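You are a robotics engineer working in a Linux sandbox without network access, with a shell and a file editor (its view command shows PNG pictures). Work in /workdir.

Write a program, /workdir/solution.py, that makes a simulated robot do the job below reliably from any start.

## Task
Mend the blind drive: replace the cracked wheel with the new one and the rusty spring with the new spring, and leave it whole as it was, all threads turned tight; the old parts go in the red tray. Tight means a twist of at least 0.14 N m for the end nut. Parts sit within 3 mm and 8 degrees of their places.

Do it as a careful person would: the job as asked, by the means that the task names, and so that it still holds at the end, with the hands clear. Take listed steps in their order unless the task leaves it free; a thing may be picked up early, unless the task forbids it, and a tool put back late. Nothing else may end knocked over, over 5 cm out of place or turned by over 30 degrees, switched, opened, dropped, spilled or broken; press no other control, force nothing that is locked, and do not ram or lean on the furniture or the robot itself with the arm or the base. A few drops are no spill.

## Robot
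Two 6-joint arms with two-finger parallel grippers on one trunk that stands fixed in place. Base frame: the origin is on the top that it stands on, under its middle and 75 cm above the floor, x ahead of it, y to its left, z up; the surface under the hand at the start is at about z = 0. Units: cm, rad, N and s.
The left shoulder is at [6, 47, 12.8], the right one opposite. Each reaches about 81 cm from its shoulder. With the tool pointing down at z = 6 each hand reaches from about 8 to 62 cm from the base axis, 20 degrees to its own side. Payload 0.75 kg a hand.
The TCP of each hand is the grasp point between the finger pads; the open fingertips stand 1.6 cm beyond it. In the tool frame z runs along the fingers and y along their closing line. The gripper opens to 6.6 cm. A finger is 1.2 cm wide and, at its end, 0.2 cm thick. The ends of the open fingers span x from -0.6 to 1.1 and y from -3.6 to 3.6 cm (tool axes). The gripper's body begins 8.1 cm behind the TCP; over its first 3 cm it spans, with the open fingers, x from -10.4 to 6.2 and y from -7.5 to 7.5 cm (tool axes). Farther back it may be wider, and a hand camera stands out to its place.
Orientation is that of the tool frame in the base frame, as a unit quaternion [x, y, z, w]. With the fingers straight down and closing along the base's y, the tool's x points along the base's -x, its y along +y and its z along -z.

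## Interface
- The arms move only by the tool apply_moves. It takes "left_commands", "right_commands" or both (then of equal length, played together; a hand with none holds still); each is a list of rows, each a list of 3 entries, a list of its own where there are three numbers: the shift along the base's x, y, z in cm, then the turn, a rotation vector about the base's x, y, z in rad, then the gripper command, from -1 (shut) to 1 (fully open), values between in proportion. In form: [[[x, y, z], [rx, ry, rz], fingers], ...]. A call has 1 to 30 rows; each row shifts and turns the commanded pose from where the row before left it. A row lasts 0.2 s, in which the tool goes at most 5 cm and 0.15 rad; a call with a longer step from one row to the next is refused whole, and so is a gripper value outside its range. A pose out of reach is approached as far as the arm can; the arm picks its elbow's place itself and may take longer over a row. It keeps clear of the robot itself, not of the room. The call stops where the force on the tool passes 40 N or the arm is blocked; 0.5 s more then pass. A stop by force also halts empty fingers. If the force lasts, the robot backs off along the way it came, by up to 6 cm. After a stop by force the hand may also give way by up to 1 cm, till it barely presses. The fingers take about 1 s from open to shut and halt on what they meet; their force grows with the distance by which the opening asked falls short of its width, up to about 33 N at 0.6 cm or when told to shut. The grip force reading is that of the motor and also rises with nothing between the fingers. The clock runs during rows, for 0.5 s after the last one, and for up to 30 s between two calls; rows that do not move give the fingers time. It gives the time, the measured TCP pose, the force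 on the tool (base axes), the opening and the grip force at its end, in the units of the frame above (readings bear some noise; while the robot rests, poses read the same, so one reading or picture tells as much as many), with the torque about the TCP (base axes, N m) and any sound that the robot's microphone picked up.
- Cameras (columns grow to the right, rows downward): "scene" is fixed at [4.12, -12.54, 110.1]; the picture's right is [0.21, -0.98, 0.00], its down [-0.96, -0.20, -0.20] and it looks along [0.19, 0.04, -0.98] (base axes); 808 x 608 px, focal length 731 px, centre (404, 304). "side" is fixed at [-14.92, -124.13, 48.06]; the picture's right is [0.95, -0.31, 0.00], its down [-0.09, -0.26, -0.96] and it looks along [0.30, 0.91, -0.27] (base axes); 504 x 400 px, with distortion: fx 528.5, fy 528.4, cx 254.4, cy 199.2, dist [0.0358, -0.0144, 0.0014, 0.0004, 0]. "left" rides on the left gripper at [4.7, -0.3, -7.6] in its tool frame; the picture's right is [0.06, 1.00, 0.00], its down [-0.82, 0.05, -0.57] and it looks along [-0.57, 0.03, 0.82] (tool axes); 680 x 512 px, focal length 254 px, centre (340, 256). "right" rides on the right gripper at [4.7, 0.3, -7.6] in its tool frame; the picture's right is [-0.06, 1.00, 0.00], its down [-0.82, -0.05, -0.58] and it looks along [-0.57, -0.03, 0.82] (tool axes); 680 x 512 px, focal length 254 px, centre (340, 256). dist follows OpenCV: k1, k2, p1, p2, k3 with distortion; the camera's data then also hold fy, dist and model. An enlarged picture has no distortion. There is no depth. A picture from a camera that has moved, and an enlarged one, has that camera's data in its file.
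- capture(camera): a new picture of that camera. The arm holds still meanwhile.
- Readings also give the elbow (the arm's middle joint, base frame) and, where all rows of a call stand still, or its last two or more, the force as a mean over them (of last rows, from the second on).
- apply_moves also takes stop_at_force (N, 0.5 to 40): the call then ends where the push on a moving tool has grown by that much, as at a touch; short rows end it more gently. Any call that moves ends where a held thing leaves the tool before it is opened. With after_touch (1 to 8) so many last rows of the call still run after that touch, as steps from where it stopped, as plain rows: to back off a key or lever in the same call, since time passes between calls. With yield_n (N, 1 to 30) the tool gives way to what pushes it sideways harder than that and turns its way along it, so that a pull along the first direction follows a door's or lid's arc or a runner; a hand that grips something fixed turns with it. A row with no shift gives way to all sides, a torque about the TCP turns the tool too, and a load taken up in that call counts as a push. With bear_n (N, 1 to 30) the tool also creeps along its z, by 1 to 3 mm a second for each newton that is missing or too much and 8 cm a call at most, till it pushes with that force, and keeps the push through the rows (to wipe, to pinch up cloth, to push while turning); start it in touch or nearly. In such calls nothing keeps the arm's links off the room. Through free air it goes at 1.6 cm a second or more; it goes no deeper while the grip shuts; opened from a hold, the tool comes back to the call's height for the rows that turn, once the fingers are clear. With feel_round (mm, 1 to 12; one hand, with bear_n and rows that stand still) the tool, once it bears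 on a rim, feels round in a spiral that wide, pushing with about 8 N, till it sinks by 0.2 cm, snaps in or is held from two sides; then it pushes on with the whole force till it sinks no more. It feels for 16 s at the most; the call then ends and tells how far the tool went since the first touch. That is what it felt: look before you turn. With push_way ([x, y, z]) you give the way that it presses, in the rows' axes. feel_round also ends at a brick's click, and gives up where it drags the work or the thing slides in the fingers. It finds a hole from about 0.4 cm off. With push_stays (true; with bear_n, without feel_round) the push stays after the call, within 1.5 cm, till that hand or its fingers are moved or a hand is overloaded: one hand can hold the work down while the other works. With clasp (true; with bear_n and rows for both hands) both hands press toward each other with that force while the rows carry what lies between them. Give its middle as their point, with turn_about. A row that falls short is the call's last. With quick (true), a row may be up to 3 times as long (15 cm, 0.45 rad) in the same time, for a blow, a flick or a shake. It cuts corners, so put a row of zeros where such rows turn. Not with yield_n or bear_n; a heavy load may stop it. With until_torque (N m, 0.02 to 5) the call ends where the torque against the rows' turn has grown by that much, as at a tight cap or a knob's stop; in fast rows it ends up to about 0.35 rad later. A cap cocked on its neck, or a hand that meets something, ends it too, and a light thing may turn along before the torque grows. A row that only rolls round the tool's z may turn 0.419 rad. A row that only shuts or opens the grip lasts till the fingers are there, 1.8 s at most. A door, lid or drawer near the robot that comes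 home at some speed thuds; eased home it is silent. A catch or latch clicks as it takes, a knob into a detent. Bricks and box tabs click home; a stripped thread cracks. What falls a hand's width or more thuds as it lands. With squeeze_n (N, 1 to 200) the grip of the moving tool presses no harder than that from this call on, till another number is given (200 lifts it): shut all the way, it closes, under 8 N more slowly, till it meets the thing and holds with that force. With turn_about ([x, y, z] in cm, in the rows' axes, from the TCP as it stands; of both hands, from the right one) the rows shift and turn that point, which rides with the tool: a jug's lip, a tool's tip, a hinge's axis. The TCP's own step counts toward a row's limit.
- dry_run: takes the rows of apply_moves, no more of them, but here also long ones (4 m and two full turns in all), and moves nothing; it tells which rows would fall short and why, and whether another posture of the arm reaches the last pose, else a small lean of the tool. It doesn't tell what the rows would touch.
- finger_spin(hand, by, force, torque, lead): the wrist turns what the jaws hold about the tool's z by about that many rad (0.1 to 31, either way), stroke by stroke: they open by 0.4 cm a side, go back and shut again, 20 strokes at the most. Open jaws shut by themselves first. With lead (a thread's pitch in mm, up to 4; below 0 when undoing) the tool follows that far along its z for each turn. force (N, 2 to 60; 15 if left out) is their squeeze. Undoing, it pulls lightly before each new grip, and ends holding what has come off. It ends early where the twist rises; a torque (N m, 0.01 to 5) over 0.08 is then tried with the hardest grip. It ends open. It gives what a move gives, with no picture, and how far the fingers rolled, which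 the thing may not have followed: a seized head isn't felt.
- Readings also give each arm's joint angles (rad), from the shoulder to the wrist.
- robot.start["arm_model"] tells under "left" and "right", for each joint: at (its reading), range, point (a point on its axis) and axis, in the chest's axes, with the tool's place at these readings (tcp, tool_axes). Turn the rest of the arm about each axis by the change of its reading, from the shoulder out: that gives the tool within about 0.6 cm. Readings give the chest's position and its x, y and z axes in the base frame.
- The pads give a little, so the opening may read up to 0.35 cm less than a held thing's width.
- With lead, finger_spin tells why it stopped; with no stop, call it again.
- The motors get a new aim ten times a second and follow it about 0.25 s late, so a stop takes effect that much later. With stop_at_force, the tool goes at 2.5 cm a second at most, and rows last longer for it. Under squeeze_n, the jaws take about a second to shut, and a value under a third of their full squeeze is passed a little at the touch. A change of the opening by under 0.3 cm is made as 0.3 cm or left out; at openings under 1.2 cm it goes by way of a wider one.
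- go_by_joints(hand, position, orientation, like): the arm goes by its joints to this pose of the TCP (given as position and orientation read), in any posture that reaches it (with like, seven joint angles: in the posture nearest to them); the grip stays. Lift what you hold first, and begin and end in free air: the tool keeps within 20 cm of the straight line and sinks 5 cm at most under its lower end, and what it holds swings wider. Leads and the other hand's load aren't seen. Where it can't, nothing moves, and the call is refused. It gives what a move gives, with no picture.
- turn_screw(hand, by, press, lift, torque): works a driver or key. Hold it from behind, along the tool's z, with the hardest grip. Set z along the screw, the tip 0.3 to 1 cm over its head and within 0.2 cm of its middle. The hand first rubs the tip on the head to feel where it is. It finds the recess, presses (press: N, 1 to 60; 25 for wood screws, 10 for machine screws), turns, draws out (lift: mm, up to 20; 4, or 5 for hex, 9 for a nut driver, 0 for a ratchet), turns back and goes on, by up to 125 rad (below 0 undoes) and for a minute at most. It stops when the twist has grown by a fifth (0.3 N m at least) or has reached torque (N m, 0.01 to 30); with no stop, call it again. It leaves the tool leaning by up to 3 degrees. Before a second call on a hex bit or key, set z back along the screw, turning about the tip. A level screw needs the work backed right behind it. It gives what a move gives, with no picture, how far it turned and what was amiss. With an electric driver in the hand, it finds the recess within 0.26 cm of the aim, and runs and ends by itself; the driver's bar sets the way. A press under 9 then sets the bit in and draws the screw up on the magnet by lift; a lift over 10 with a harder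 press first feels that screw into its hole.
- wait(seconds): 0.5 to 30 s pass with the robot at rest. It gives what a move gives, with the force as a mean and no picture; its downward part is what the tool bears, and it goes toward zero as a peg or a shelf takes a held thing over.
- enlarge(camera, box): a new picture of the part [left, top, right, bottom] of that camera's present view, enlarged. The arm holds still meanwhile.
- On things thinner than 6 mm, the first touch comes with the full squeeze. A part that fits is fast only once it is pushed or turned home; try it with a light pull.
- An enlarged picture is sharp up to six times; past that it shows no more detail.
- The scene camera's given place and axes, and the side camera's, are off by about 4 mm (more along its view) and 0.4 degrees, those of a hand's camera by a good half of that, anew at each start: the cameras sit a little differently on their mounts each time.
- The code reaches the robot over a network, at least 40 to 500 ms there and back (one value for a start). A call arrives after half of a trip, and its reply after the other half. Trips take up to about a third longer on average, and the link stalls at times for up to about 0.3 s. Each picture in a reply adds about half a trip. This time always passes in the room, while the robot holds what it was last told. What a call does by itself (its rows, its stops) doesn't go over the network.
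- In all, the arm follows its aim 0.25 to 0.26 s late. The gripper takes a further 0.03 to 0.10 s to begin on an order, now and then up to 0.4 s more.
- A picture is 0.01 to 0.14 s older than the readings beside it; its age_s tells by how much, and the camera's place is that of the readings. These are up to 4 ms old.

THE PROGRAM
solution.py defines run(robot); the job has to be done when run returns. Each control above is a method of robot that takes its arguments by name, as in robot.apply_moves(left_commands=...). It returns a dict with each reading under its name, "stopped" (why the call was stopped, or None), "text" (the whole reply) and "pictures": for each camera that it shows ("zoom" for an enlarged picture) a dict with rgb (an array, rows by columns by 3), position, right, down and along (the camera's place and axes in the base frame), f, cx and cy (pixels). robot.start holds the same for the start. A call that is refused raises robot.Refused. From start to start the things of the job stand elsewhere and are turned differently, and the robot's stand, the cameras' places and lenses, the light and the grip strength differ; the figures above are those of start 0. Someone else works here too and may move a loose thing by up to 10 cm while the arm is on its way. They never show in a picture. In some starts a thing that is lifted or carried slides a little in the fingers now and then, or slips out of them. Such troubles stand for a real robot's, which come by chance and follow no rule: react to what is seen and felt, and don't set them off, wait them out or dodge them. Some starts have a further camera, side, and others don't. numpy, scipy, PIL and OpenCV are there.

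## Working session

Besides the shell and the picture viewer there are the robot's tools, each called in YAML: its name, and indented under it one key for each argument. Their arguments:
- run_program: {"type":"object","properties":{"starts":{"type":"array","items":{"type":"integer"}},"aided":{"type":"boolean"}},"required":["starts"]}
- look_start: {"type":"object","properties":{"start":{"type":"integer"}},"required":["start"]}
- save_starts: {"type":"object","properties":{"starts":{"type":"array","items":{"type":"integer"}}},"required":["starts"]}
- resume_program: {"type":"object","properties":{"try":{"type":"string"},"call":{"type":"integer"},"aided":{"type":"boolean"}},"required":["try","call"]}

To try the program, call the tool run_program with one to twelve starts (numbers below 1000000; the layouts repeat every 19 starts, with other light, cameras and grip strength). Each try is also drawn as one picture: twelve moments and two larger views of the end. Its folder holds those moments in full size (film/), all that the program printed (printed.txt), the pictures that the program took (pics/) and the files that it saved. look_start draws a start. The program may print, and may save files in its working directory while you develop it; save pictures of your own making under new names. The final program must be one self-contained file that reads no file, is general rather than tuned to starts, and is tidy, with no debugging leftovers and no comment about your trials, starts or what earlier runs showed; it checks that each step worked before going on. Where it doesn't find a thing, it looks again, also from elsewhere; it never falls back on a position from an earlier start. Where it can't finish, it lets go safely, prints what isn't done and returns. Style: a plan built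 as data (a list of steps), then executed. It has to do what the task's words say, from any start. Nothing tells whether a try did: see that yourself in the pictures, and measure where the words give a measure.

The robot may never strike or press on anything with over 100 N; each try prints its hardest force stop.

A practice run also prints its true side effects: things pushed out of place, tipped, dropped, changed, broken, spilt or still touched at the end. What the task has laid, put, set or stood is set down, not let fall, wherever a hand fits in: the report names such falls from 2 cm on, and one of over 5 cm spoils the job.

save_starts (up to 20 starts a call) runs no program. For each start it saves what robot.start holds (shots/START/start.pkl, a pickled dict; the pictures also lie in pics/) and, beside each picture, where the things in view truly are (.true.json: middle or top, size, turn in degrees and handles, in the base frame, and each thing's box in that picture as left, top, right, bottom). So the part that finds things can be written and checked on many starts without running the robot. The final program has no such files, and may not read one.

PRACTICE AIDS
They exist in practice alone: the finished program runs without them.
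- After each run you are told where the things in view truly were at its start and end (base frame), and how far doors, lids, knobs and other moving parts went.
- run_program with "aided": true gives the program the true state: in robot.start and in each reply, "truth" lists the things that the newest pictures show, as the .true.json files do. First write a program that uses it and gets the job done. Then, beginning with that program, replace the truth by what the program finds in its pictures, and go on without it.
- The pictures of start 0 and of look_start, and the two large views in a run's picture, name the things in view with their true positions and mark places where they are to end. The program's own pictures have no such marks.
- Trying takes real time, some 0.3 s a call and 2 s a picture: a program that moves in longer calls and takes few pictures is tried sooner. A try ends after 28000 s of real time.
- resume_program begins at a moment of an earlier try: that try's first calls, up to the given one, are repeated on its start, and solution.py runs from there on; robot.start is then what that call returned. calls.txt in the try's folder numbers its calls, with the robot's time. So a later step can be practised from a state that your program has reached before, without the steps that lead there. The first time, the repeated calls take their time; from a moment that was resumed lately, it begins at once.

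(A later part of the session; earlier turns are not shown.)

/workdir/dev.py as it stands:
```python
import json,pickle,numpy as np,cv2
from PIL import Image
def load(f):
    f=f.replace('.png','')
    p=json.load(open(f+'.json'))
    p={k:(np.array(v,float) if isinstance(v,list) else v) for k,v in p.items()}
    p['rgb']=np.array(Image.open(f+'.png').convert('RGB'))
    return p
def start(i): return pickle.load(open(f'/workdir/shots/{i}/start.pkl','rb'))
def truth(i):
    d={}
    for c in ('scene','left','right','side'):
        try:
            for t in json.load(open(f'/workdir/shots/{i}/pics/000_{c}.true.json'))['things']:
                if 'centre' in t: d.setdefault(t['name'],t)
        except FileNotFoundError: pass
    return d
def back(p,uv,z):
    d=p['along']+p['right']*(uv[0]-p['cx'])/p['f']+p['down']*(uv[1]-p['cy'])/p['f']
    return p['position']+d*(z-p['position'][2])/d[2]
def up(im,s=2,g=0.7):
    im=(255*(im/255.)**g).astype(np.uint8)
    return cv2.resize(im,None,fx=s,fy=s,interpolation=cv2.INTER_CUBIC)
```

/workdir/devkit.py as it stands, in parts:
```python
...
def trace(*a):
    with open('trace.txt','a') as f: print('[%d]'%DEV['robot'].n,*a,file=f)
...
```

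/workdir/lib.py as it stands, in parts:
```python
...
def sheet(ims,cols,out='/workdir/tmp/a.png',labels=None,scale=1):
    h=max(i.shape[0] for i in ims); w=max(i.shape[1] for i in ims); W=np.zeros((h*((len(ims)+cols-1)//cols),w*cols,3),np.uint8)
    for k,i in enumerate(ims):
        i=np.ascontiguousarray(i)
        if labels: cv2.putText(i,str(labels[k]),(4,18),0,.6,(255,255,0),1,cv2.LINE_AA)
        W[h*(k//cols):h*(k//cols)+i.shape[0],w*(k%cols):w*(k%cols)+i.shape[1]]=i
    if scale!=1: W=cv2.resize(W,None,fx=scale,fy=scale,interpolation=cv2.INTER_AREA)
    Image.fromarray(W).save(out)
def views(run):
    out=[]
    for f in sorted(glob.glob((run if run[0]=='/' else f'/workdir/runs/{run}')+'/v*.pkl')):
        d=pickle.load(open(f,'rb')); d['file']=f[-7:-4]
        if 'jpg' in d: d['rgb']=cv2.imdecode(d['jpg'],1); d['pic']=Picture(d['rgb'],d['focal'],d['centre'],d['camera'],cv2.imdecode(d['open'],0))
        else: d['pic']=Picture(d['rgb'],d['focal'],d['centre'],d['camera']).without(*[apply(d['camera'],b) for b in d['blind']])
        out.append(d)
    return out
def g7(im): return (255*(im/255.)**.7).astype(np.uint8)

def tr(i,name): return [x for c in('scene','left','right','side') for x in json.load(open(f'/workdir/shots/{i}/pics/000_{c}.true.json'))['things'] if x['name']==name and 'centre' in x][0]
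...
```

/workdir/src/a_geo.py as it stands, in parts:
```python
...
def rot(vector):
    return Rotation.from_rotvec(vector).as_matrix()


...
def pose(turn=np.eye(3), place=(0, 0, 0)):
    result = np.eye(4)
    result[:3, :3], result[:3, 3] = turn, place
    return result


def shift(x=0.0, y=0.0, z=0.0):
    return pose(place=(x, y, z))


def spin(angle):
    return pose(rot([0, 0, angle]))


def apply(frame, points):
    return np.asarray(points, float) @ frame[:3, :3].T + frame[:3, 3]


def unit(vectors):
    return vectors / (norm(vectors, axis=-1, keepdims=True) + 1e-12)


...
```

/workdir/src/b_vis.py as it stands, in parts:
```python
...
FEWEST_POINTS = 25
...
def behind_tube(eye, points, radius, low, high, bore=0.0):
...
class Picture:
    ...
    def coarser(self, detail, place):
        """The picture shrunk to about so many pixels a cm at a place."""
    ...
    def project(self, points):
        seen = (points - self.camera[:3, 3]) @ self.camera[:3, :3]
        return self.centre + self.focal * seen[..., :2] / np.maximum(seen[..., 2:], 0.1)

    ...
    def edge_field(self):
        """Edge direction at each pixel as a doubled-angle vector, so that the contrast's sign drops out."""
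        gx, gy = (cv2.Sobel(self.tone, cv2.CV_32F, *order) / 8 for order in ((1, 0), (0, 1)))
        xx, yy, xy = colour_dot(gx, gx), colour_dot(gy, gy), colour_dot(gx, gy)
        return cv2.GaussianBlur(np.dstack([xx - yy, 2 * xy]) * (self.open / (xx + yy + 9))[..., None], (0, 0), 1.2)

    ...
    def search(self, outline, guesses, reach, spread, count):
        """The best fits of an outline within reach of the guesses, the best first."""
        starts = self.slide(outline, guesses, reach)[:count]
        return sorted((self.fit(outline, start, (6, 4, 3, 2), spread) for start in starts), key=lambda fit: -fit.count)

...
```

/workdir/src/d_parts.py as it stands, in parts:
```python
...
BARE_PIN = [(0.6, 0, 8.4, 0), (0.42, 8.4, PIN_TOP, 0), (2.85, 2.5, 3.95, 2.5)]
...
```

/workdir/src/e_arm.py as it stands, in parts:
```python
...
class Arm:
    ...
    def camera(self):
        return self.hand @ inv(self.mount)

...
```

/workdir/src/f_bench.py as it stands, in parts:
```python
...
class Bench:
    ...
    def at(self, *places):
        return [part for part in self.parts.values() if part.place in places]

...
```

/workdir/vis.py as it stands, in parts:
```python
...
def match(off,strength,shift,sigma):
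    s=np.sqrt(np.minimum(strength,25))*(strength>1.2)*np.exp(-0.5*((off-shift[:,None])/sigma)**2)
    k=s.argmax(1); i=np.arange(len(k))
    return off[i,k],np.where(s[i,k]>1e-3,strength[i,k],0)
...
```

View /workdir/tmp/a.png

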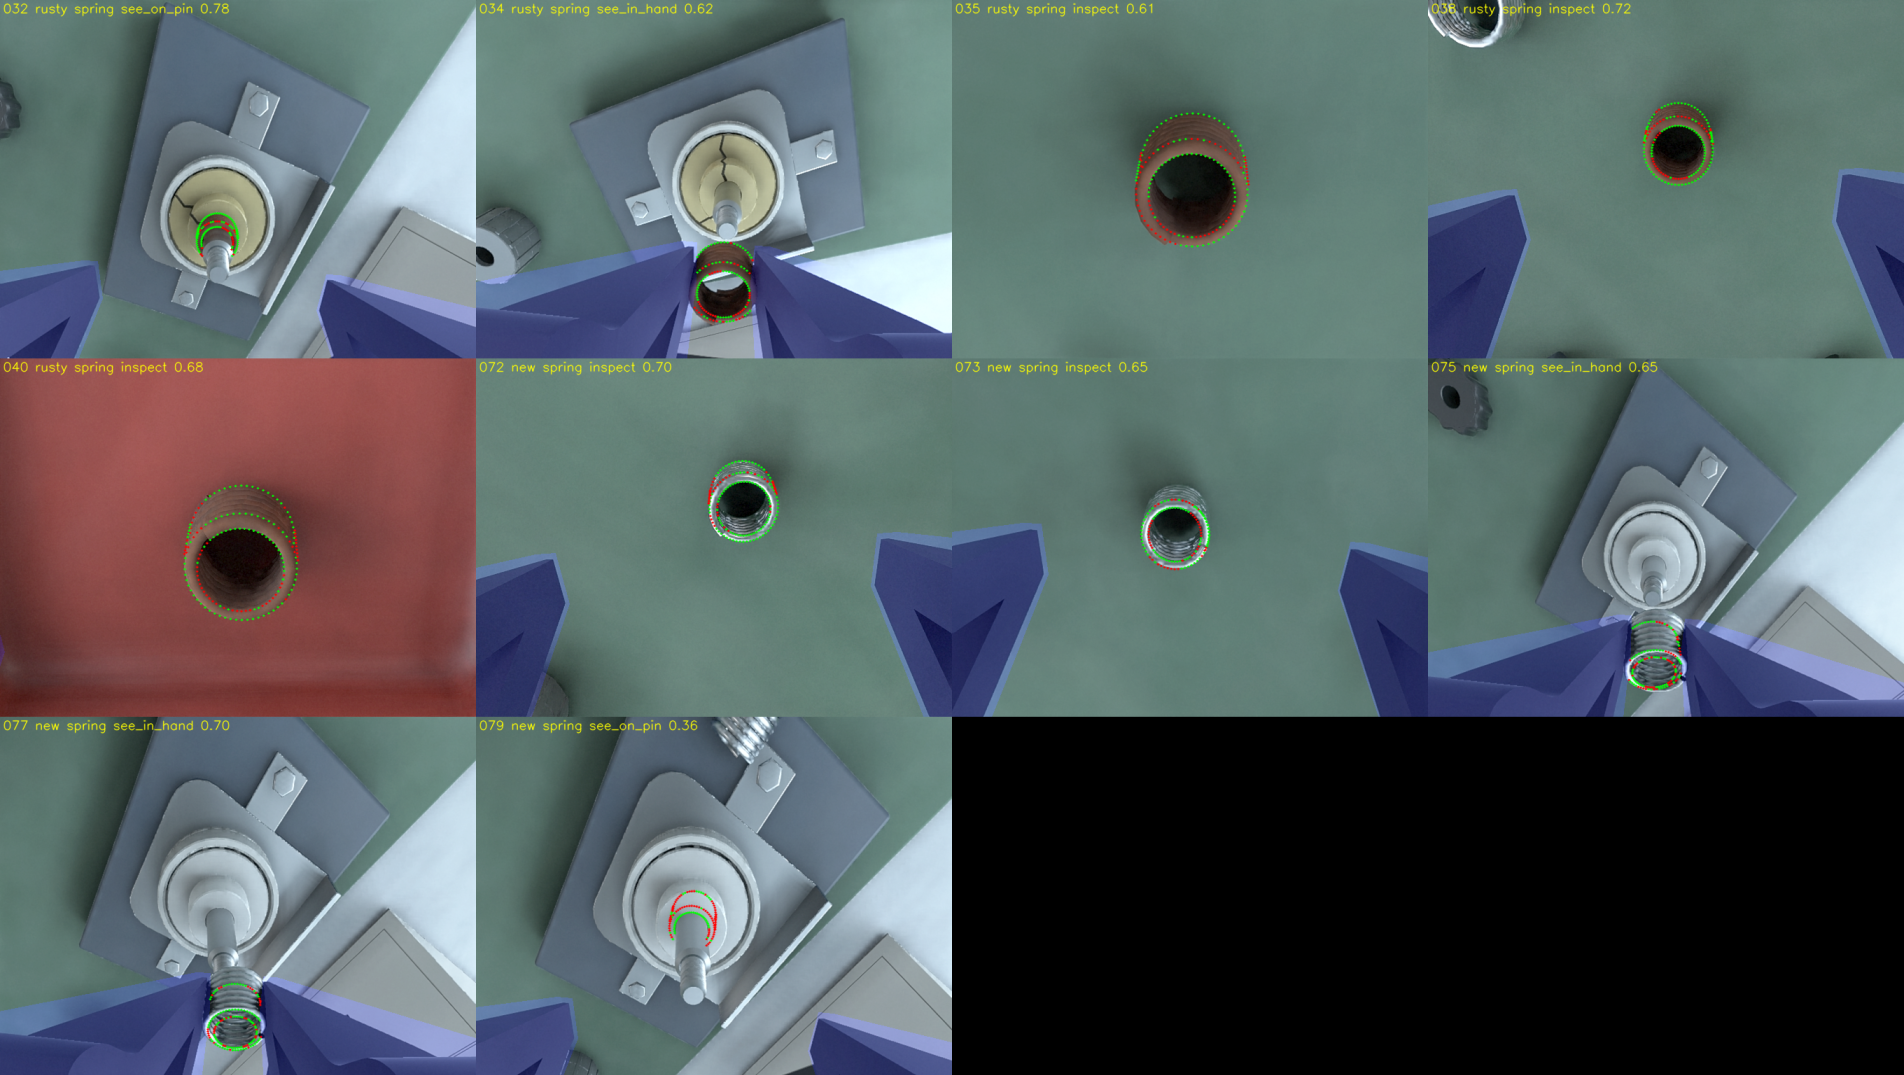

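```bash
cd /workdir && cat > tmp/s1.py <<'E'
import sys; sys.path.insert(0,'/workdir')
from lib import *
V=[v for r in ('013_start19','013_start22','011_start4') for v in views(r) if 'spring' in v['tag']]
ims=[];L=[]
for v in V:
    p=v['pic']; c=p.project(apply(v['pose'],(0,0,.9))); r=p.focal/norm(v['pose'][:3,3]-p.camera[:3,3])*1.9
    M=np.float32([[200/r,0,200-c[0]*200/r],[0,200/r,200-c[1]*200/r]])
    ims.append(cv2.warpAffine(g7(p.rgb),M,(400,400),flags=cv2.INTER_CUBIC)); L.append(v['file']+' '+v['tag'])
sheet(ims,5,labels=L); print(len(V))
print(tr(0,'new spring')); print(tr(0,'new wheel'))
E
python3 tmp/s1.py; sed -n 412,455p runs/013_start19/trace.txt; tail -40 runs/013_start19/printed.txt
```

```text
13
{'name': 'new spring', 'centre': [26.2, -0.7, 1.5], 'size': [1.8, 1.8, 1.8], 'yaw': 13.0, 'tilt': 0, 'foot_top_z': [0.6, 2.4], 'box': [347, 289, 359, 303]}
{'name': 'new wheel', 'centre': [13.9, 19.0, 1.8], 'size': [4.8, 4.8, 2.6], 'yaw': -159.0, 'tilt': 14, 'foot_top_z': [-0.2, 3.8], 'box': [189, 330, 223, 363]}
[382] ===== new spring unknown -> pin
[383] l move [27.76 43.71 21.  ]  miss [-4.1 -0.4  3.5 -0.2 -1.  -0.2] F [ 2. -1.  2.] open 6.58
[385] r move [26.35 -0.31  7.  ]  miss [-0.2  0.5 -2.9 -0.3  0.2 -0.4] F [-0.  1.  1.] open 6.6
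[386]    see new spring inspect 0.70 119 at [25.46 -0.56  0.34] tilt [-0.1 -0.9] off [-9.  -2.5 -2.5  0.9 -0.1  0. ]
[386] ===== new spring table -> pin
[387] r move [ 27.74 -43.71  21.  ]  miss [-1.6 -0.6  4.   0.2 -0.9 -0.2] F [3. 1. 1.] open 6.6
[388] l move [25.46 -0.56  7.  ]  miss [  1.1  -0.  -11.7   1.4   0.5   0. ] F [ 1. -1.  2.] open 6.58
[389]    see new spring inspect 0.65 88 at [25.46 -1.19  0.39] tilt [-11.8  15.3] off [ 0.  -6.3  0.4 -9.1 -1.3 -1.4]
[390] l move [25.02 -0.62  4.19]  miss [-0.5  0.8 -2.5 -0.1  0.  -0.1] F [ 3. -5. -1.] open 3.14
[391] l move [25.02 -0.62  3.29]  miss [ 0.1  0.7  2.8 -0.2 -0.2  0.1] F [-0. -1.  2.] open 3.14
[392] l move [25.02 -0.62  2.69]  miss [-0.3  0.2 -0.2 -0.3 -0.   0.1] F [ 1. -1.  2.] open 3.14
[393] l move [25.02 -0.62  2.39]  miss [-0.3  0.3  1.3 -0.  -0.1 -0. ] F [-3.  5.  2.] open 3.14
[394] l fingers (0,) 1.68
[395] l move [24.89 -0.79  6.53]  miss [ 1.4 -0.9  0.7  0.   0.   0.4] F [ 0.  0. -2.] open 1.68
[395] ===== new spring hand -> pin
[396] l move [36.36 15.71 16.62]  miss [ 1.   1.1 -0.2  0.3 -0.1  0.3] F [-5.  3. -3.] open 1.68
[397]    see block 0.96 314 at [36.32 15.83  0.6 ] tilt [-0. -0.] off [ 0.2 -0.   0.   0.  -0.   0. ]
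[397]    see new spring see_in_hand 0.65 90 at [36.49 15.48 13.69] tilt [ 12.3 -10.1] off [ 0.3 -4.3 -1.5  0.3  6.3  1.1]
[398] l move [35.73 16.62 14.92]  miss [-1.7 -0.4  2.8 -0.3 -0.3 -0.4] F [ 4. -4.  1.] open 1.68
[399] l move [35.73 16.62 14.32]  miss [-0.4  0.6 -4.2  0.2  0.2 -0.2] F [-1.  0.  2.] open 1.68
[400]    see block 0.96 320 at [36.27 15.67  0.61] tilt [0.3 0.1] off [ 0.1 -1.3  0.1 -0.1  0.3 -0. ]
[400]    see new spring see_in_hand 0.70 99 at [36.66 15.82 11.08] tilt [-4.8  1. ] off [ 3.4 -1.6 -0.7 -1.5 -5.   0. ]
[401] l move [35.64 16.73 14.27]  miss [-1.1  0.3 -1.   0.  -0.1 -0.3] F [-3.  2. -1.] open 1.68
[402] l move [35.64 16.73 14.07]  miss [-1.  -0.3  0.5 -0.   0.1  0.1] F [-3.  3. -1.] open 1.68
[403] l move [35.64 16.73 13.92]  miss [ 0.3 -0.7  0.5 -0.   0.1  0.1] F [ 1. -0.  1.] open 1.68
[404] l move [35.64 16.73 13.02] touch miss [-0.2 -0.2 -0.5 -0.1  0.2 -0.1] F [-0. -2.  1.] open 1.68
[405] l move [35.64 16.73 12.08] touch miss [-0.8  0.2  0.1  0.1  0.2  0.1] F [ 0. -0.  2.] open 1.68
[406] l move [35.64 16.73 11.13] touch miss [-1.   1.2  0.4  0.5  0.6 -0.1] F [-2.  3.  4.] open 1.68
[407] l move [35.64 16.73 10.19] touch miss [-1.5  1.6  0.1  0.7  0.7  0.1] F [-3.  5.  5.] open 1.68
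[408] l move [35.64 16.73  9.24] touch miss [-1.   2.9 -0.8  0.8  0.5 -0.1] F [-3.  4.  5.] open 1.68
[409] l move [35.64 16.73  8.94] touch miss [-0.9  2.6 -0.9  0.8  0.4  0.1] F [-2.  4.  4.] open 1.68
[410] l move [35.64 16.73  8.64] touch miss [-1.2  2.4  0.2  0.8  0.4  0.1] F [-2.  4.  5.] open 1.68
[411] l move [35.64 16.73  8.34] touch miss [-0.4  1.9 -1.3  0.7  0.4 -0.3] F [-2.  4.  3.] open 1.68
[412] l fingers (3.0,) 2.98
[413] l move [35.58 16.83 13.51]  miss [ 0.6 -0.4  1.1 -0.  -0.2  0.1] F [-0.  1. -2.] open 2.98
[414] l move [36.3  15.84 14.11]  miss [-0.2 -0.9 -0.6  0.2  0.1  0.1] F [-4.  4. -1.] open 6.58
[415]    see block 0.94 378 at [36.3  15.86  0.58] tilt [-0.  -0.1] off [-0.1  0.1 -0.3  0.1 -0.   0. ]
[415]    see new spring see_on_pin 0.36 48 at [36.31 16.03  4.44] tilt [-1.5 -6.1] off [ 1.  -0.4 -8.6  5.3 -2.  -0.1]
[416] l fingers (6.6,) 6.58
[417] l move [36.28 15.73 16.5 ] touch miss [ 0.  -0.1  0.4  0.1  0.  -0. ] F [-0. -0. -2.] open 6.58
[418] l fingers (6.6,) 6.58
[418] ===== tube adapter table -> pin
[419] l move [36.73  1.66  7.  ]  miss [ 0.1  0.7 -1.8  0.3  0.4 -0.1] F [-0.  0.  1.] open 6.58
[420]    see tube adapter inspect 0.72 107 at [36.    1.03  0.52] tilt [-0.1 -0.2] off [-7.3 -6.3 -0.6  0.2 -0.1  0. ]
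[585 1060s]   q 0.8252 aim 0.8142 twist -0.280 2.69
[586 1061s]   q 0.7934 aim 0.7842 twist -0.270 2.69
[587 1062s]   q 0.7632 aim 0.7542 twist -0.275 2.68
[588 1063s]   q 0.7325 aim 0.7242 twist -0.309 2.68
[594 1070s] nut z 8.643 yaw 2.16 block yaw -88.72 [36.16 15.82] twist 0.042
[595 1071s]   q 0.9557 aim 0.9455 twist -0.306 2.76
[596 1073s]   q 0.9248 aim 0.9155 twist -0.237 2.76
[597 1074s]   q 0.8993 aim 0.8855 twist -0.272 2.76
[598 1075s]   q 0.8769 aim 0.8555 twist -0.343 2.76
[599 1076s]   q 0.8465 aim 0.8255 twist -0.354 2.76
[600 1077s]   q 0.8092 aim 0.7955 twist -0.258 2.75
[601 1078s]   q 0.7749 aim 0.7655 twist -0.265 2.74
[602 1079s]   q 0.7393 aim 0.7355 twist -0.195 2.74
[603 1081s]   q 0.7112 aim 0.7055 twist -0.159 2.72
[604 1082s]   q 0.6814 aim 0.6755 twist -0.219 2.7
[605 1083s]   q 0.6524 aim 0.6455 twist -0.297 2.68
[606 1084s]   q 0.6316 aim 0.6155 twist -0.395 2.68
[607 1085s]   q 0.6073 aim 0.5855 twist -0.516 2.69
[613 1093s] nut z 8.612 yaw 2.09 block yaw -88.85 [36.23 15.76]
[614 1094s]   q -1.0040 aim -0.9930 twist 0.184 2.7
[615 1095s]   q -0.9783 aim -0.9630 twist 0.256 2.69
[616 1096s]   q -0.9522 aim -0.9330 twist 0.268 2.69
[617 1097s]   q -0.9217 aim -0.9030 twist 0.283 2.68
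[618 1098s]   q -0.8899 aim -0.8730 twist 0.289 2.68
[619 1100s]   q -0.8593 aim -0.8430 twist 0.301 2.68
[620 1101s]   q -0.8305 aim -0.8130 twist 0.276 2.68
[621 1102s]   q -0.7946 aim -0.7830 twist 0.295 2.68
[622 1103s]   q -0.7688 aim -0.7530 twist 0.236 2.68
[623 1104s]   q -0.7442 aim -0.7230 twist 0.259 2.68
[624 1105s]   q -0.7052 aim -0.6930 twist 0.206 2.68
[625 1106s]   q -0.6762 aim -0.6630 twist 0.208 2.68
[626 1108s]   q -0.6505 aim -0.6330 twist 0.221 2.68
[627 1109s]   q -0.6155 aim -0.6030 twist 0.144 2.68
[628 1110s]   q -0.5882 aim -0.5730 twist 0.171 2.68
[629 1111s]   q -0.5545 aim -0.5430 twist 0.138 2.68
[630 1112s]   q -0.5257 aim -0.5130 twist 0.131 2.68
[631 1113s]   q -0.4933 aim -0.4830 twist 0.134 2.68
[632 1114s]   q -0.4689 aim -0.4530 twist 0.135 2.68
[633 1116s]   q -0.4395 aim -0.4230 twist 0.065 2.68
[637 1121s] nut z 8.842 yaw 2.60 block yaw -88.73
```

View /workdir/tmp/a.png

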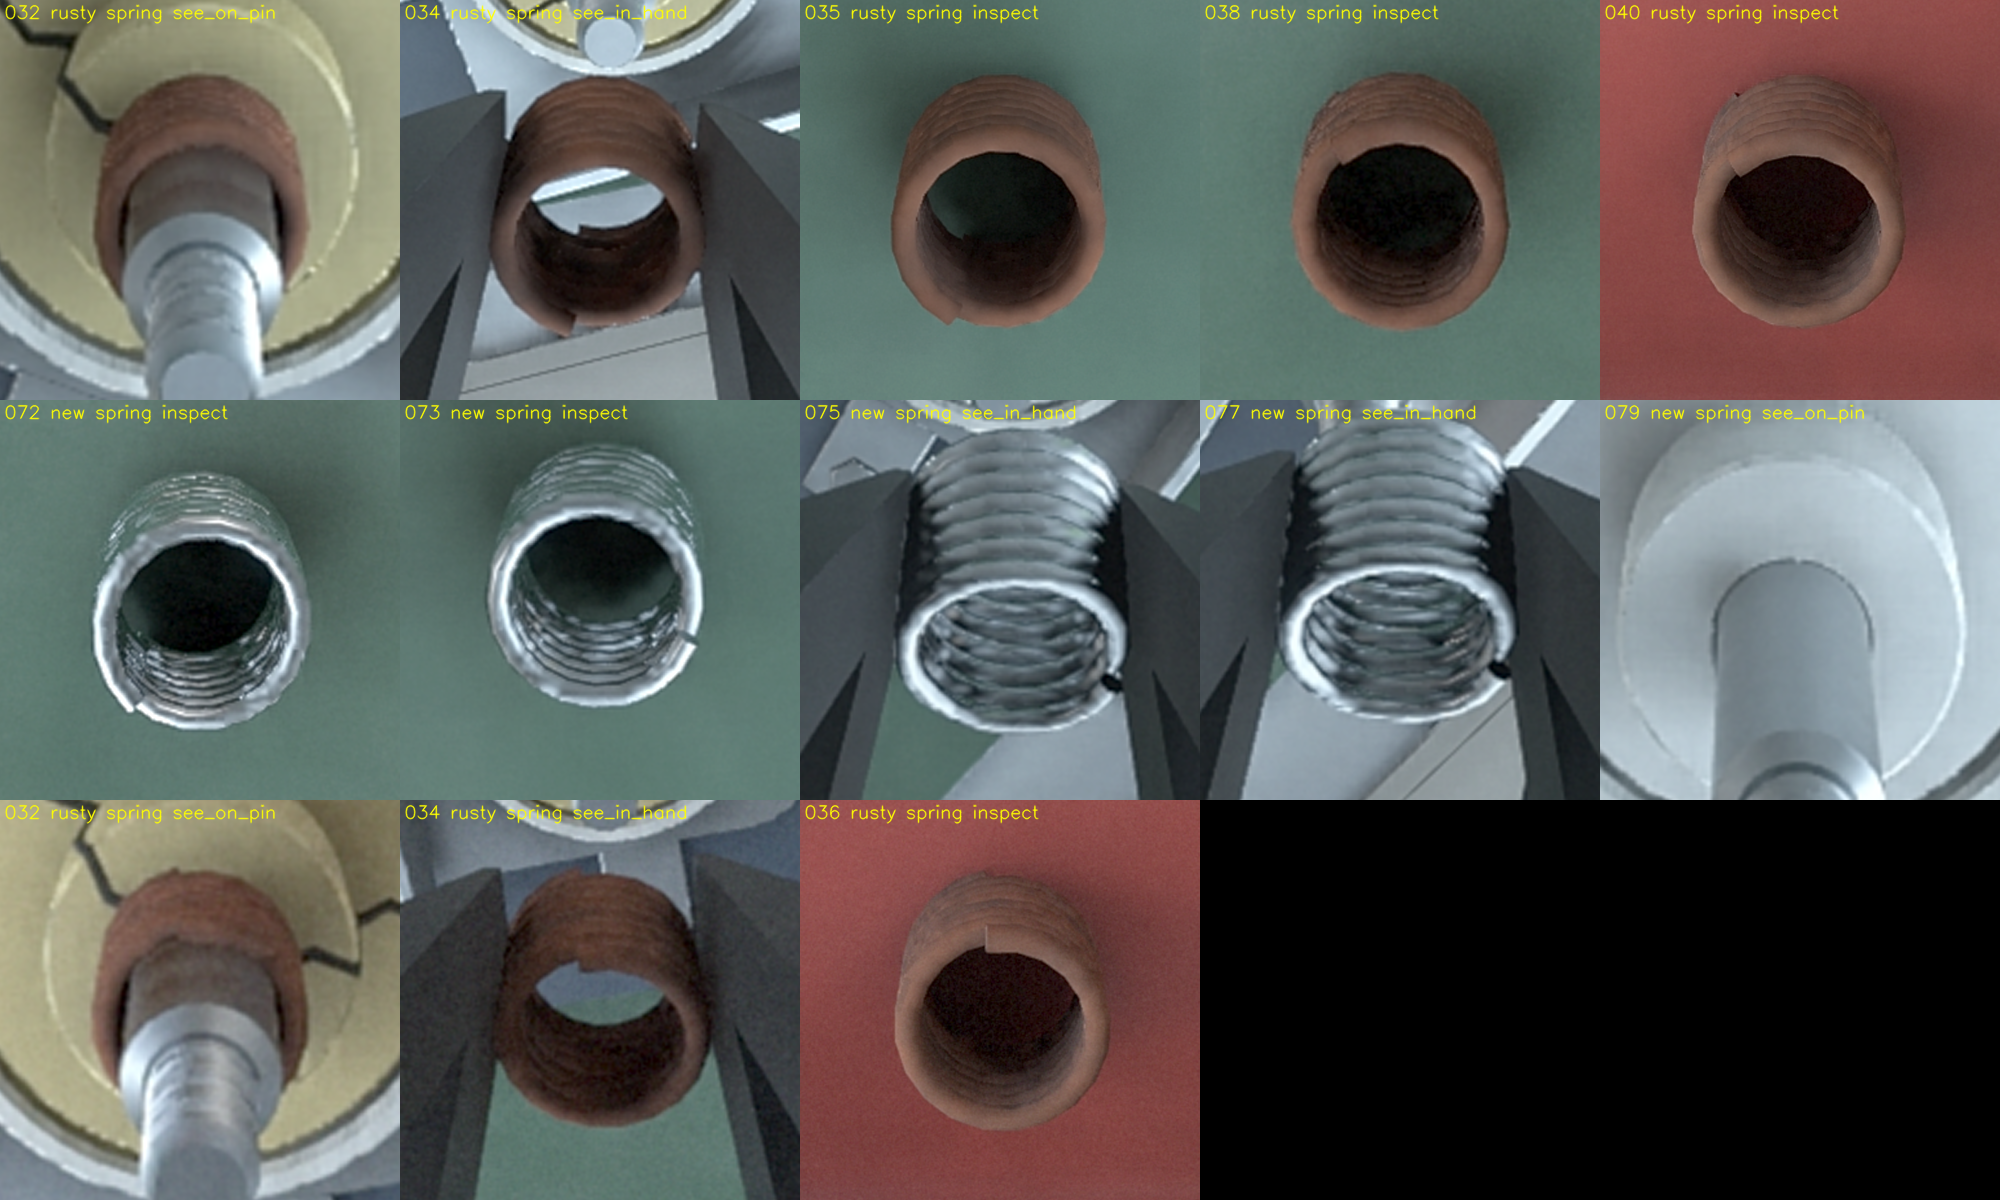

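```bash
cd /workdir && cat > tmp/s2.py <<'E'
import sys; sys.path.insert(0,'/workdir')
from lib import *
import time
V=[v for r in ('013_start19','013_start22','011_start4') for v in views(r) if 'spring' in v['tag'] and v['file']!='079']
def helix(R=.79,w=.11,turns=7,H=1.8,hand=1,others=(),per=30):
    a=(np.arange(turns*per)+.5)/per*2*np.pi; k=(H-2*w)/turns/2/np.pi
    c=np.c_[R*np.cos(a),hand*R*np.sin(a),w+k*a]; t=unit(np.c_[-R*np.sin(a),hand*R*np.cos(a),k+0*a])
    b=np.linspace(0,turns*2*np.pi,turns*60); S=np.c_[R*np.cos(b),hand*R*np.sin(b),w+k*b]
    def outline(eye):
        n=unit(np.cross(t,c-eye)); P=np.vstack([c+w*n,c-w*n]); ray=unit(P-eye)
        al=ray@(S-eye).T; d2=((S-eye)**2).sum(1)-al**2
        hid=((d2<(.9*w)**2)&(al<norm(P-eye,axis=1)[:,None])).any(1)
        for tb in others: hid|=behind_tube(eye,P,*tb)
        return np.c_[P,np.vstack([t,t])][~hid]
    return outline
def others(v): return [(r,l-5.35,h-5.35,b) for r,l,h,b in BARE_PIN] if 'on_pin' in v['tag'] else []
if __name__=='__main__':
  for hand in (1,-1):
    ims=[];L=[]
    for v in V:
        p=v['pic'].coarser(55,v['pose'][:3,3]); o=helix(hand=hand,others=others(v)); T=v['pose']
        top=T@shift(z=1.65); 
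        tl=[0] if 'hand' not in v['tag'] else [-.4,-.3,-.2,-.1,0,.1,.2,.3,.4]
        ax=p.camera[:3,0]
        G=[shift(*top[:3,3])@pose(rot(ax*t))@spin(y)@shift(z=-1.65) for t in tl for y in np.arange(8)*np.pi/4]
        t0=time.time(); F=p.search(o,G,.3,(.5,.5,.5,.08,.08,.5),12); f=F[0]
        print(hand,v['file'],v['tag'],'%.2f %d'%(f.support,f.count),[int(x.count) for x in F[1:6]],f.pose[:3,3],np.degrees(f.pose[:2,2]).round(1),'old',T[:3,3],'%.1fs'%(time.time()-t0))
        q=v['pic']; c=q.project(apply(f.pose,(0,0,.9))); r=q.focal/norm(f.pose[:3,3]-q.camera[:3,3])*1.7; s=240/r
        M=np.float32([[s,0,240-c[0]*s],[0,s,240-c[1]*s]]); im=cv2.warpAffine(g7(q.rgb),M,(480,480),flags=cv2.INTER_CUBIC)
        for u in q.trace(o,f.pose)[1]: cv2.circle(im,tuple(np.round(((u-c)*s+240)*8).astype(int)),10,(0,255,0),-1,cv2.LINE_AA,3)
        ims.append(im); L.append(v['file'])
    sheet(ims,4,labels=L,out='/workdir/tmp/%s.png'%('a' if hand>0 else 'b'))
E
python3 tmp/s2.py
```

```text
1 032 rusty spring see_on_pin 0.61 95 [94, 93, 92, 91, 90] [36.703 16.505  5.725] [ 0.4 -0. ] old [36.713 16.525  5.875] 0.1s
1 034 rusty spring see_in_hand 0.59 142 [142, 139, 137, 137, 136] [37.379 16.342 14.167] [-25.4   4.6] old [36.66  16.497 13.883] 0.3s
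1 035 rusty spring inspect 0.59 140 [136, 135, 132, 129, 127] [23.916  5.054  0.551] [-0.2 -0.2] old [23.887  5.108  0.647] 0.1s
1 038 rusty spring inspect 0.60 146 [145, 143, 141, 140, 139] [23.377  4.517  0.537] [ 0.  -0.2] old [23.366  4.501  0.528] 0.1s
1 040 rusty spring inspect 0.62 147 [147, 147, 144, 144, 140] [ 19.358 -24.795   1.027] [0.1 0.2] old [ 19.347 -24.847   1.147] 0.1s
1 072 new spring inspect 0.57 140 [135, 133, 127, 127, 126] [25.714 -0.217  0.003] [-2.1 -3.1] old [25.457 -0.558  0.342] 0.1s
1 073 new spring inspect 0.64 153 [151, 151, 151, 147, 136] [25.159 -0.764  0.284] [-1.8  0.3] old [25.46  -1.186  0.386] 0.1s
1 075 new spring see_in_hand 0.53 140 [132, 129, 128, 125, 125] [37.189 14.372 13.57 ] [-12.2  22.8] old [36.488 15.477 13.691] 0.2s
1 077 new spring see_in_hand 0.63 125 [121, 117, 117, 116, 115] [36.768 15.491 11.097] [-7.1  9.6] old [36.66  15.822 11.078] 0.2s
1 032 rusty spring see_on_pin 0.65 106 [106, 102, 102, 101, 100] [25.477 -6.898  5.713] [-2.2 -2.9] old [25.457 -6.948  5.75 ] 0.1s
1 034 rusty spring see_in_hand 0.44 111 [109, 108, 104, 90, 89] [26.109 -5.781 14.149] [-12.6 -21.4] old [25.54  -6.937 14.359] 0.3s
1 036 rusty spring inspect 0.61 147 [144, 141, 132, 127, 82] [ 24.924 -20.905   0.823] [0.  0.3] old [ 24.925 -20.951   0.922] 0.1s
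-1 032 rusty spring see_on_pin 0.60 100 [98, 95, 94, 93, 90] [36.731 16.451  5.658] [-2.1  5.1] old [36.713 16.525  5.875] 0.1s
-1 034 rusty spring see_in_hand 0.57 143 [142, 140, 140, 140, 140] [37.416 16.341 14.097] [-25.5   4.4] old [36.66  16.497 13.883] 0.3s
-1 035 rusty spring inspect 0.57 135 [131, 127, 125, 125, 122] [23.914  5.067  0.513] [-0.2 -0.3] old [23.887  5.108  0.647] 0.1s
-1 038 rusty spring inspect 0.60 145 [144, 142, 142, 136, 131] [23.359  4.518  0.405] [1.4 0.9] old [23.366  4.501  0.528] 0.1s
-1 040 rusty spring inspect 0.59 139 [137, 137, 133, 131, 130] [ 19.333 -24.853   1.079] [1.3 2.4] old [ 19.347 -24.847   1.147] 0.1s
-1 072 new spring inspect 0.57 138 [135, 133, 132, 132, 129] [25.521 -0.318  0.114] [ 0.8 -0.9] old [25.457 -0.558  0.342] 0.1s
-1 073 new spring inspect 0.64 153 [149, 147, 140, 140, 136] [25.161 -0.742  0.325] [-1.5  0.1] old [25.46  -1.186  0.386] 0.1s
-1 075 new spring see_in_hand 0.56 142 [131, 128, 125, 118, 116] [37.204 14.441 13.662] [-13.8  21.7] old [36.488 15.477 13.691] 0.2s
-1 077 new spring see_in_hand 0.62 129 [124, 123, 114, 114, 113] [36.837 15.724 11.125] [-10.1  10.9] old [36.66  15.822 11.078] 0.2s
-1 032 rusty spring see_on_pin 0.67 111 [109, 107, 106, 105, 101] [25.477 -6.898  5.715] [-2.4 -3.1] old [25.457 -6.948  5.75 ] 0.1s
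-1 034 rusty spring see_in_hand 0.43 108 [101, 98, 95, 95, 93] [26.104 -5.785 14.173] [-12.4 -21.8] old [25.54  -6.937 14.359] 0.2s
-1 036 rusty spring inspect 0.59 140 [138, 136, 134, 132, 122] [ 24.916 -20.939   0.835] [0.4 1.3] old [ 24.925 -20.951   0.922] 0.1s
```

View /workdir/tmp/a.png

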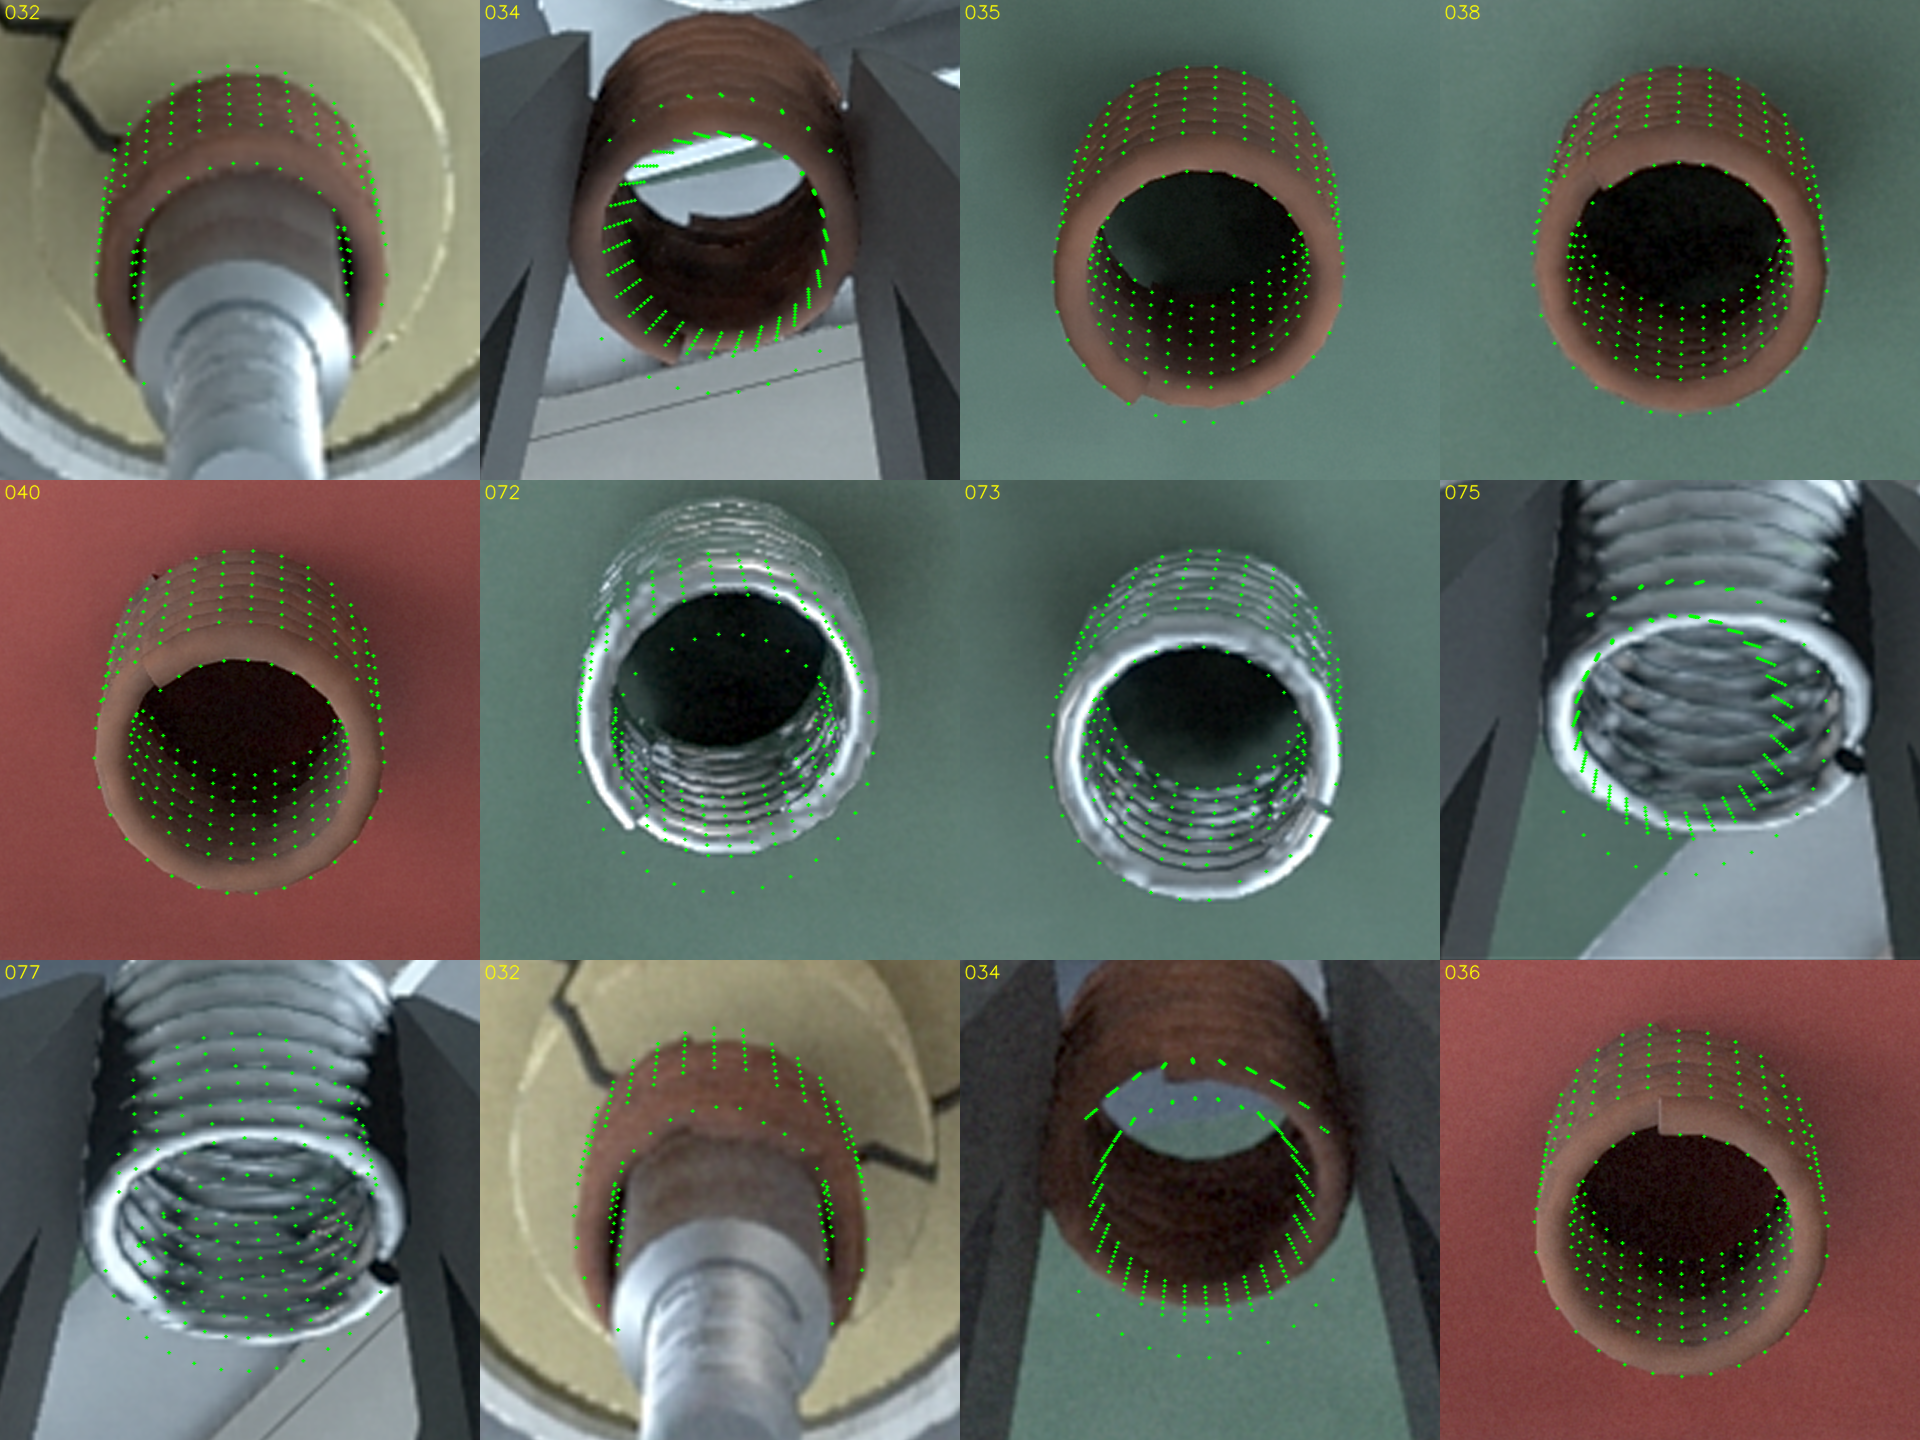

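```bash
cd /workdir && cat > tmp/s3.py <<'E'
import sys; sys.path.insert(0,'/workdir'); sys.path.insert(0,'/workdir/tmp')
from s2 import *
def slide2(self, outline, guesses, reach, blur=1.2):
    field, matches = self.edge_field(), []
    for frame in guesses:
        points, pixels, normals = self.trace(outline, frame)
        if len(points) < FEWEST_POINTS: continue
        view = inv(self.camera) @ frame
        middle = apply(view, points.mean(0))
        span = int(reach * self.focal / max(middle[2], 5)) + 1
        corner = np.floor(pixels.min(0)).astype(int)-3
        cells = np.round(pixels - corner).astype(int)
        stencil = np.zeros((*(cells.max(0)[::-1] + 4), 2), np.float32)
        doubled = np.c_[normals[:, 0] ** 2 - normals[:, 1] ** 2, 2 * normals.prod(1)]
        np.add.at(stencil, (cells[:, 1], cells[:, 0]), doubled)
        window = cv2.warpAffine(field, np.float32([[1, 0, span - corner[0]], [0, 1, span - corner[1]]]),(stencil.shape[1] + 2 * span, stencil.shape[0] + 2 * span))
        stencil=cv2.GaussianBlur(stencil,(0,0),blur); stencil/=np.maximum(norm(stencil,axis=-1,keepdims=True),CAP*.1)
        scores = cv2.matchTemplate(window, stencil, cv2.TM_CCORR)/norm(stencil)
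        row, column = np.unravel_index(scores.argmax(), scores.shape)
        ray = middle + np.array([column - span, row - span, 0]) * middle[2] / self.focal
        moved = ray * (view[:3, 2] @ middle) / (view[:3, 2] @ ray) - middle
        matches.append((scores.max(), self.camera @ shift(*moved) @ view))
    return sorted(matches, key=lambda match: -match[0])
def crop(v,o,T):
    q=v['pic']; c=q.project(apply(T,(0,0,.9))); r=q.focal/norm(T[:3,3]-q.camera[:3,3])*1.9; s=220/r
    M=np.float32([[s,0,220-c[0]*s],[0,s,220-c[1]*s]]); im=cv2.warpAffine(g7(q.rgb),M,(440,440),flags=cv2.INTER_CUBIC)
    for u in q.trace(o,T)[1]: cv2.circle(im,tuple(np.round(((u-c)*s+220)*8).astype(int)),8,(0,255,0),-1,cv2.LINE_AA,3)
    return im
CAP=float(sys.argv[2]) if len(sys.argv)>2 else 1
if __name__=='__main__':
    ims=[];L=[]
    for v in V:
        p=v['pic'].coarser(float(sys.argv[1]),v['pose'][:3,3]); o=helix(others=others(v),per=48); T=v['pose']
        top=T@shift(z=1.65); ax=p.camera[:3,0]
        G=[shift(*top[:3,3])@pose(rot(ax*t))@spin(y)@shift(z=-1.65+z) for t in np.arange(-5,6)*.1 for y in np.arange(4)*np.pi/2 for z in(-.4,0,.4)]
        t0=time.time(); F=slide2(p,o,G,1); T=F[0][1]
        print(v['file'],v['tag'],[('%.1f %d'%(s,np.degrees(np.cross([0,0,1],f[:3,2])@ax))) for s,f in F[:40:4]],T[:3,3],'old',v['pose'][:3,3],'%.1fs'%(time.time()-t0))
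        ims.append(crop(v,o,T)); L.append(v['file'])
    sheet(ims,4,labels=L)
E
python3 tmp/s3.py 30 1
```

```text
032 rusty spring see_on_pin ['21.2 22', '20.4 22', '20.0 5', '20.0 16', '19.9 5', '19.8 5', '19.8 16', '19.7 16', '19.7 11', '19.6 16'] [36.746 16.479  5.27 ] old [36.713 16.525  5.875] 0.4s
034 rusty spring see_in_hand ['22.5 11', '22.0 11', '21.6 16', '21.3 5', '21.1 16', '20.9 11', '20.8 5', '20.7 0', '20.6 11', '20.4 16'] [36.617 16.493 13.854] old [36.66  16.497 13.883] 0.3s
035 rusty spring inspect ['29.2 11', '28.9 16', '28.8 -22', '28.7 11', '28.7 -27', '28.6 5', '28.6 -22', '28.6 -27', '28.4 11', '28.3 -22'] [23.847  5.155  0.626] old [23.887  5.108  0.647] 0.3s
038 rusty spring inspect ['30.4 16', '30.1 11', '29.9 5', '29.8 -27', '29.7 11', '29.6 11', '29.5 -27', '29.4 -22', '29.4 5', '29.3 -22'] [23.391  4.475  0.037] old [23.366  4.501  0.528] 0.3s
040 rusty spring inspect ['25.6 5', '25.3 -27', '25.2 0', '25.1 5', '25.0 5', '25.0 11', '24.9 -27', '24.8 11', '24.8 5', '24.7 0'] [ 19.393 -24.776   0.731] old [ 19.347 -24.847   1.147] 0.3s
072 new spring inspect ['26.0 -27', '25.6 -27', '25.0 -22', '24.9 -27', '24.6 -27', '24.2 11', '24.0 11', '23.9 11', '23.7 16', '23.5 11'] [25.669 -0.214  0.801] old [25.457 -0.558  0.342] 0.3s
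073 new spring inspect ['25.7 -27', '25.3 16', '25.0 16', '24.8 16', '24.6 11', '24.4 11', '24.3 -27', '24.1 11', '24.0 5', '23.8 11'] [25.383 -1.139  0.774] old [25.46  -1.186  0.386] 0.3s
075 new spring see_in_hand ['21.3 22', '21.1 16', '21.0 11', '21.0 11', '20.9 16', '20.8 22', '20.8 11', '20.7 11', '20.6 5', '20.5 22'] [36.746 15.313 13.117] old [36.488 15.477 13.691] 0.4s
077 new spring see_in_hand ['24.2 0', '24.0 0', '23.9 0', '23.8 -5', '23.6 -5', '23.4 -5', '23.4 0', '23.2 -11', '23.1 5', '23.0 11'] [36.5   15.935 11.072] old [36.66  15.822 11.078] 0.4s
032 rusty spring see_on_pin ['19.5 22', '18.9 22', '18.6 16', '18.3 27', '18.2 16', '18.2 22', '18.0 16', '17.7 -5', '17.6 11', '17.5 -5'] [25.459 -6.936  5.223] old [25.457 -6.948  5.75 ] 0.4s
034 rusty spring see_in_hand ['17.9 5', '17.7 11', '17.5 11', '17.3 16', '17.2 0', '17.1 16', '16.9 16', '16.8 11', '16.6 16', '16.6 16'] [25.366 -7.149 14.778] old [25.54  -6.937 14.359] 0.3s
036 rusty spring inspect ['26.5 -22', '26.4 -27', '26.2 -22', '26.2 11', '26.2 -22', '26.1 -22', '26.0 11', '26.0 -22', '25.9 5', '25.8 -27'] [ 24.991 -20.408   1.006] old [ 24.925 -20.951   0.922] 0.3s
```

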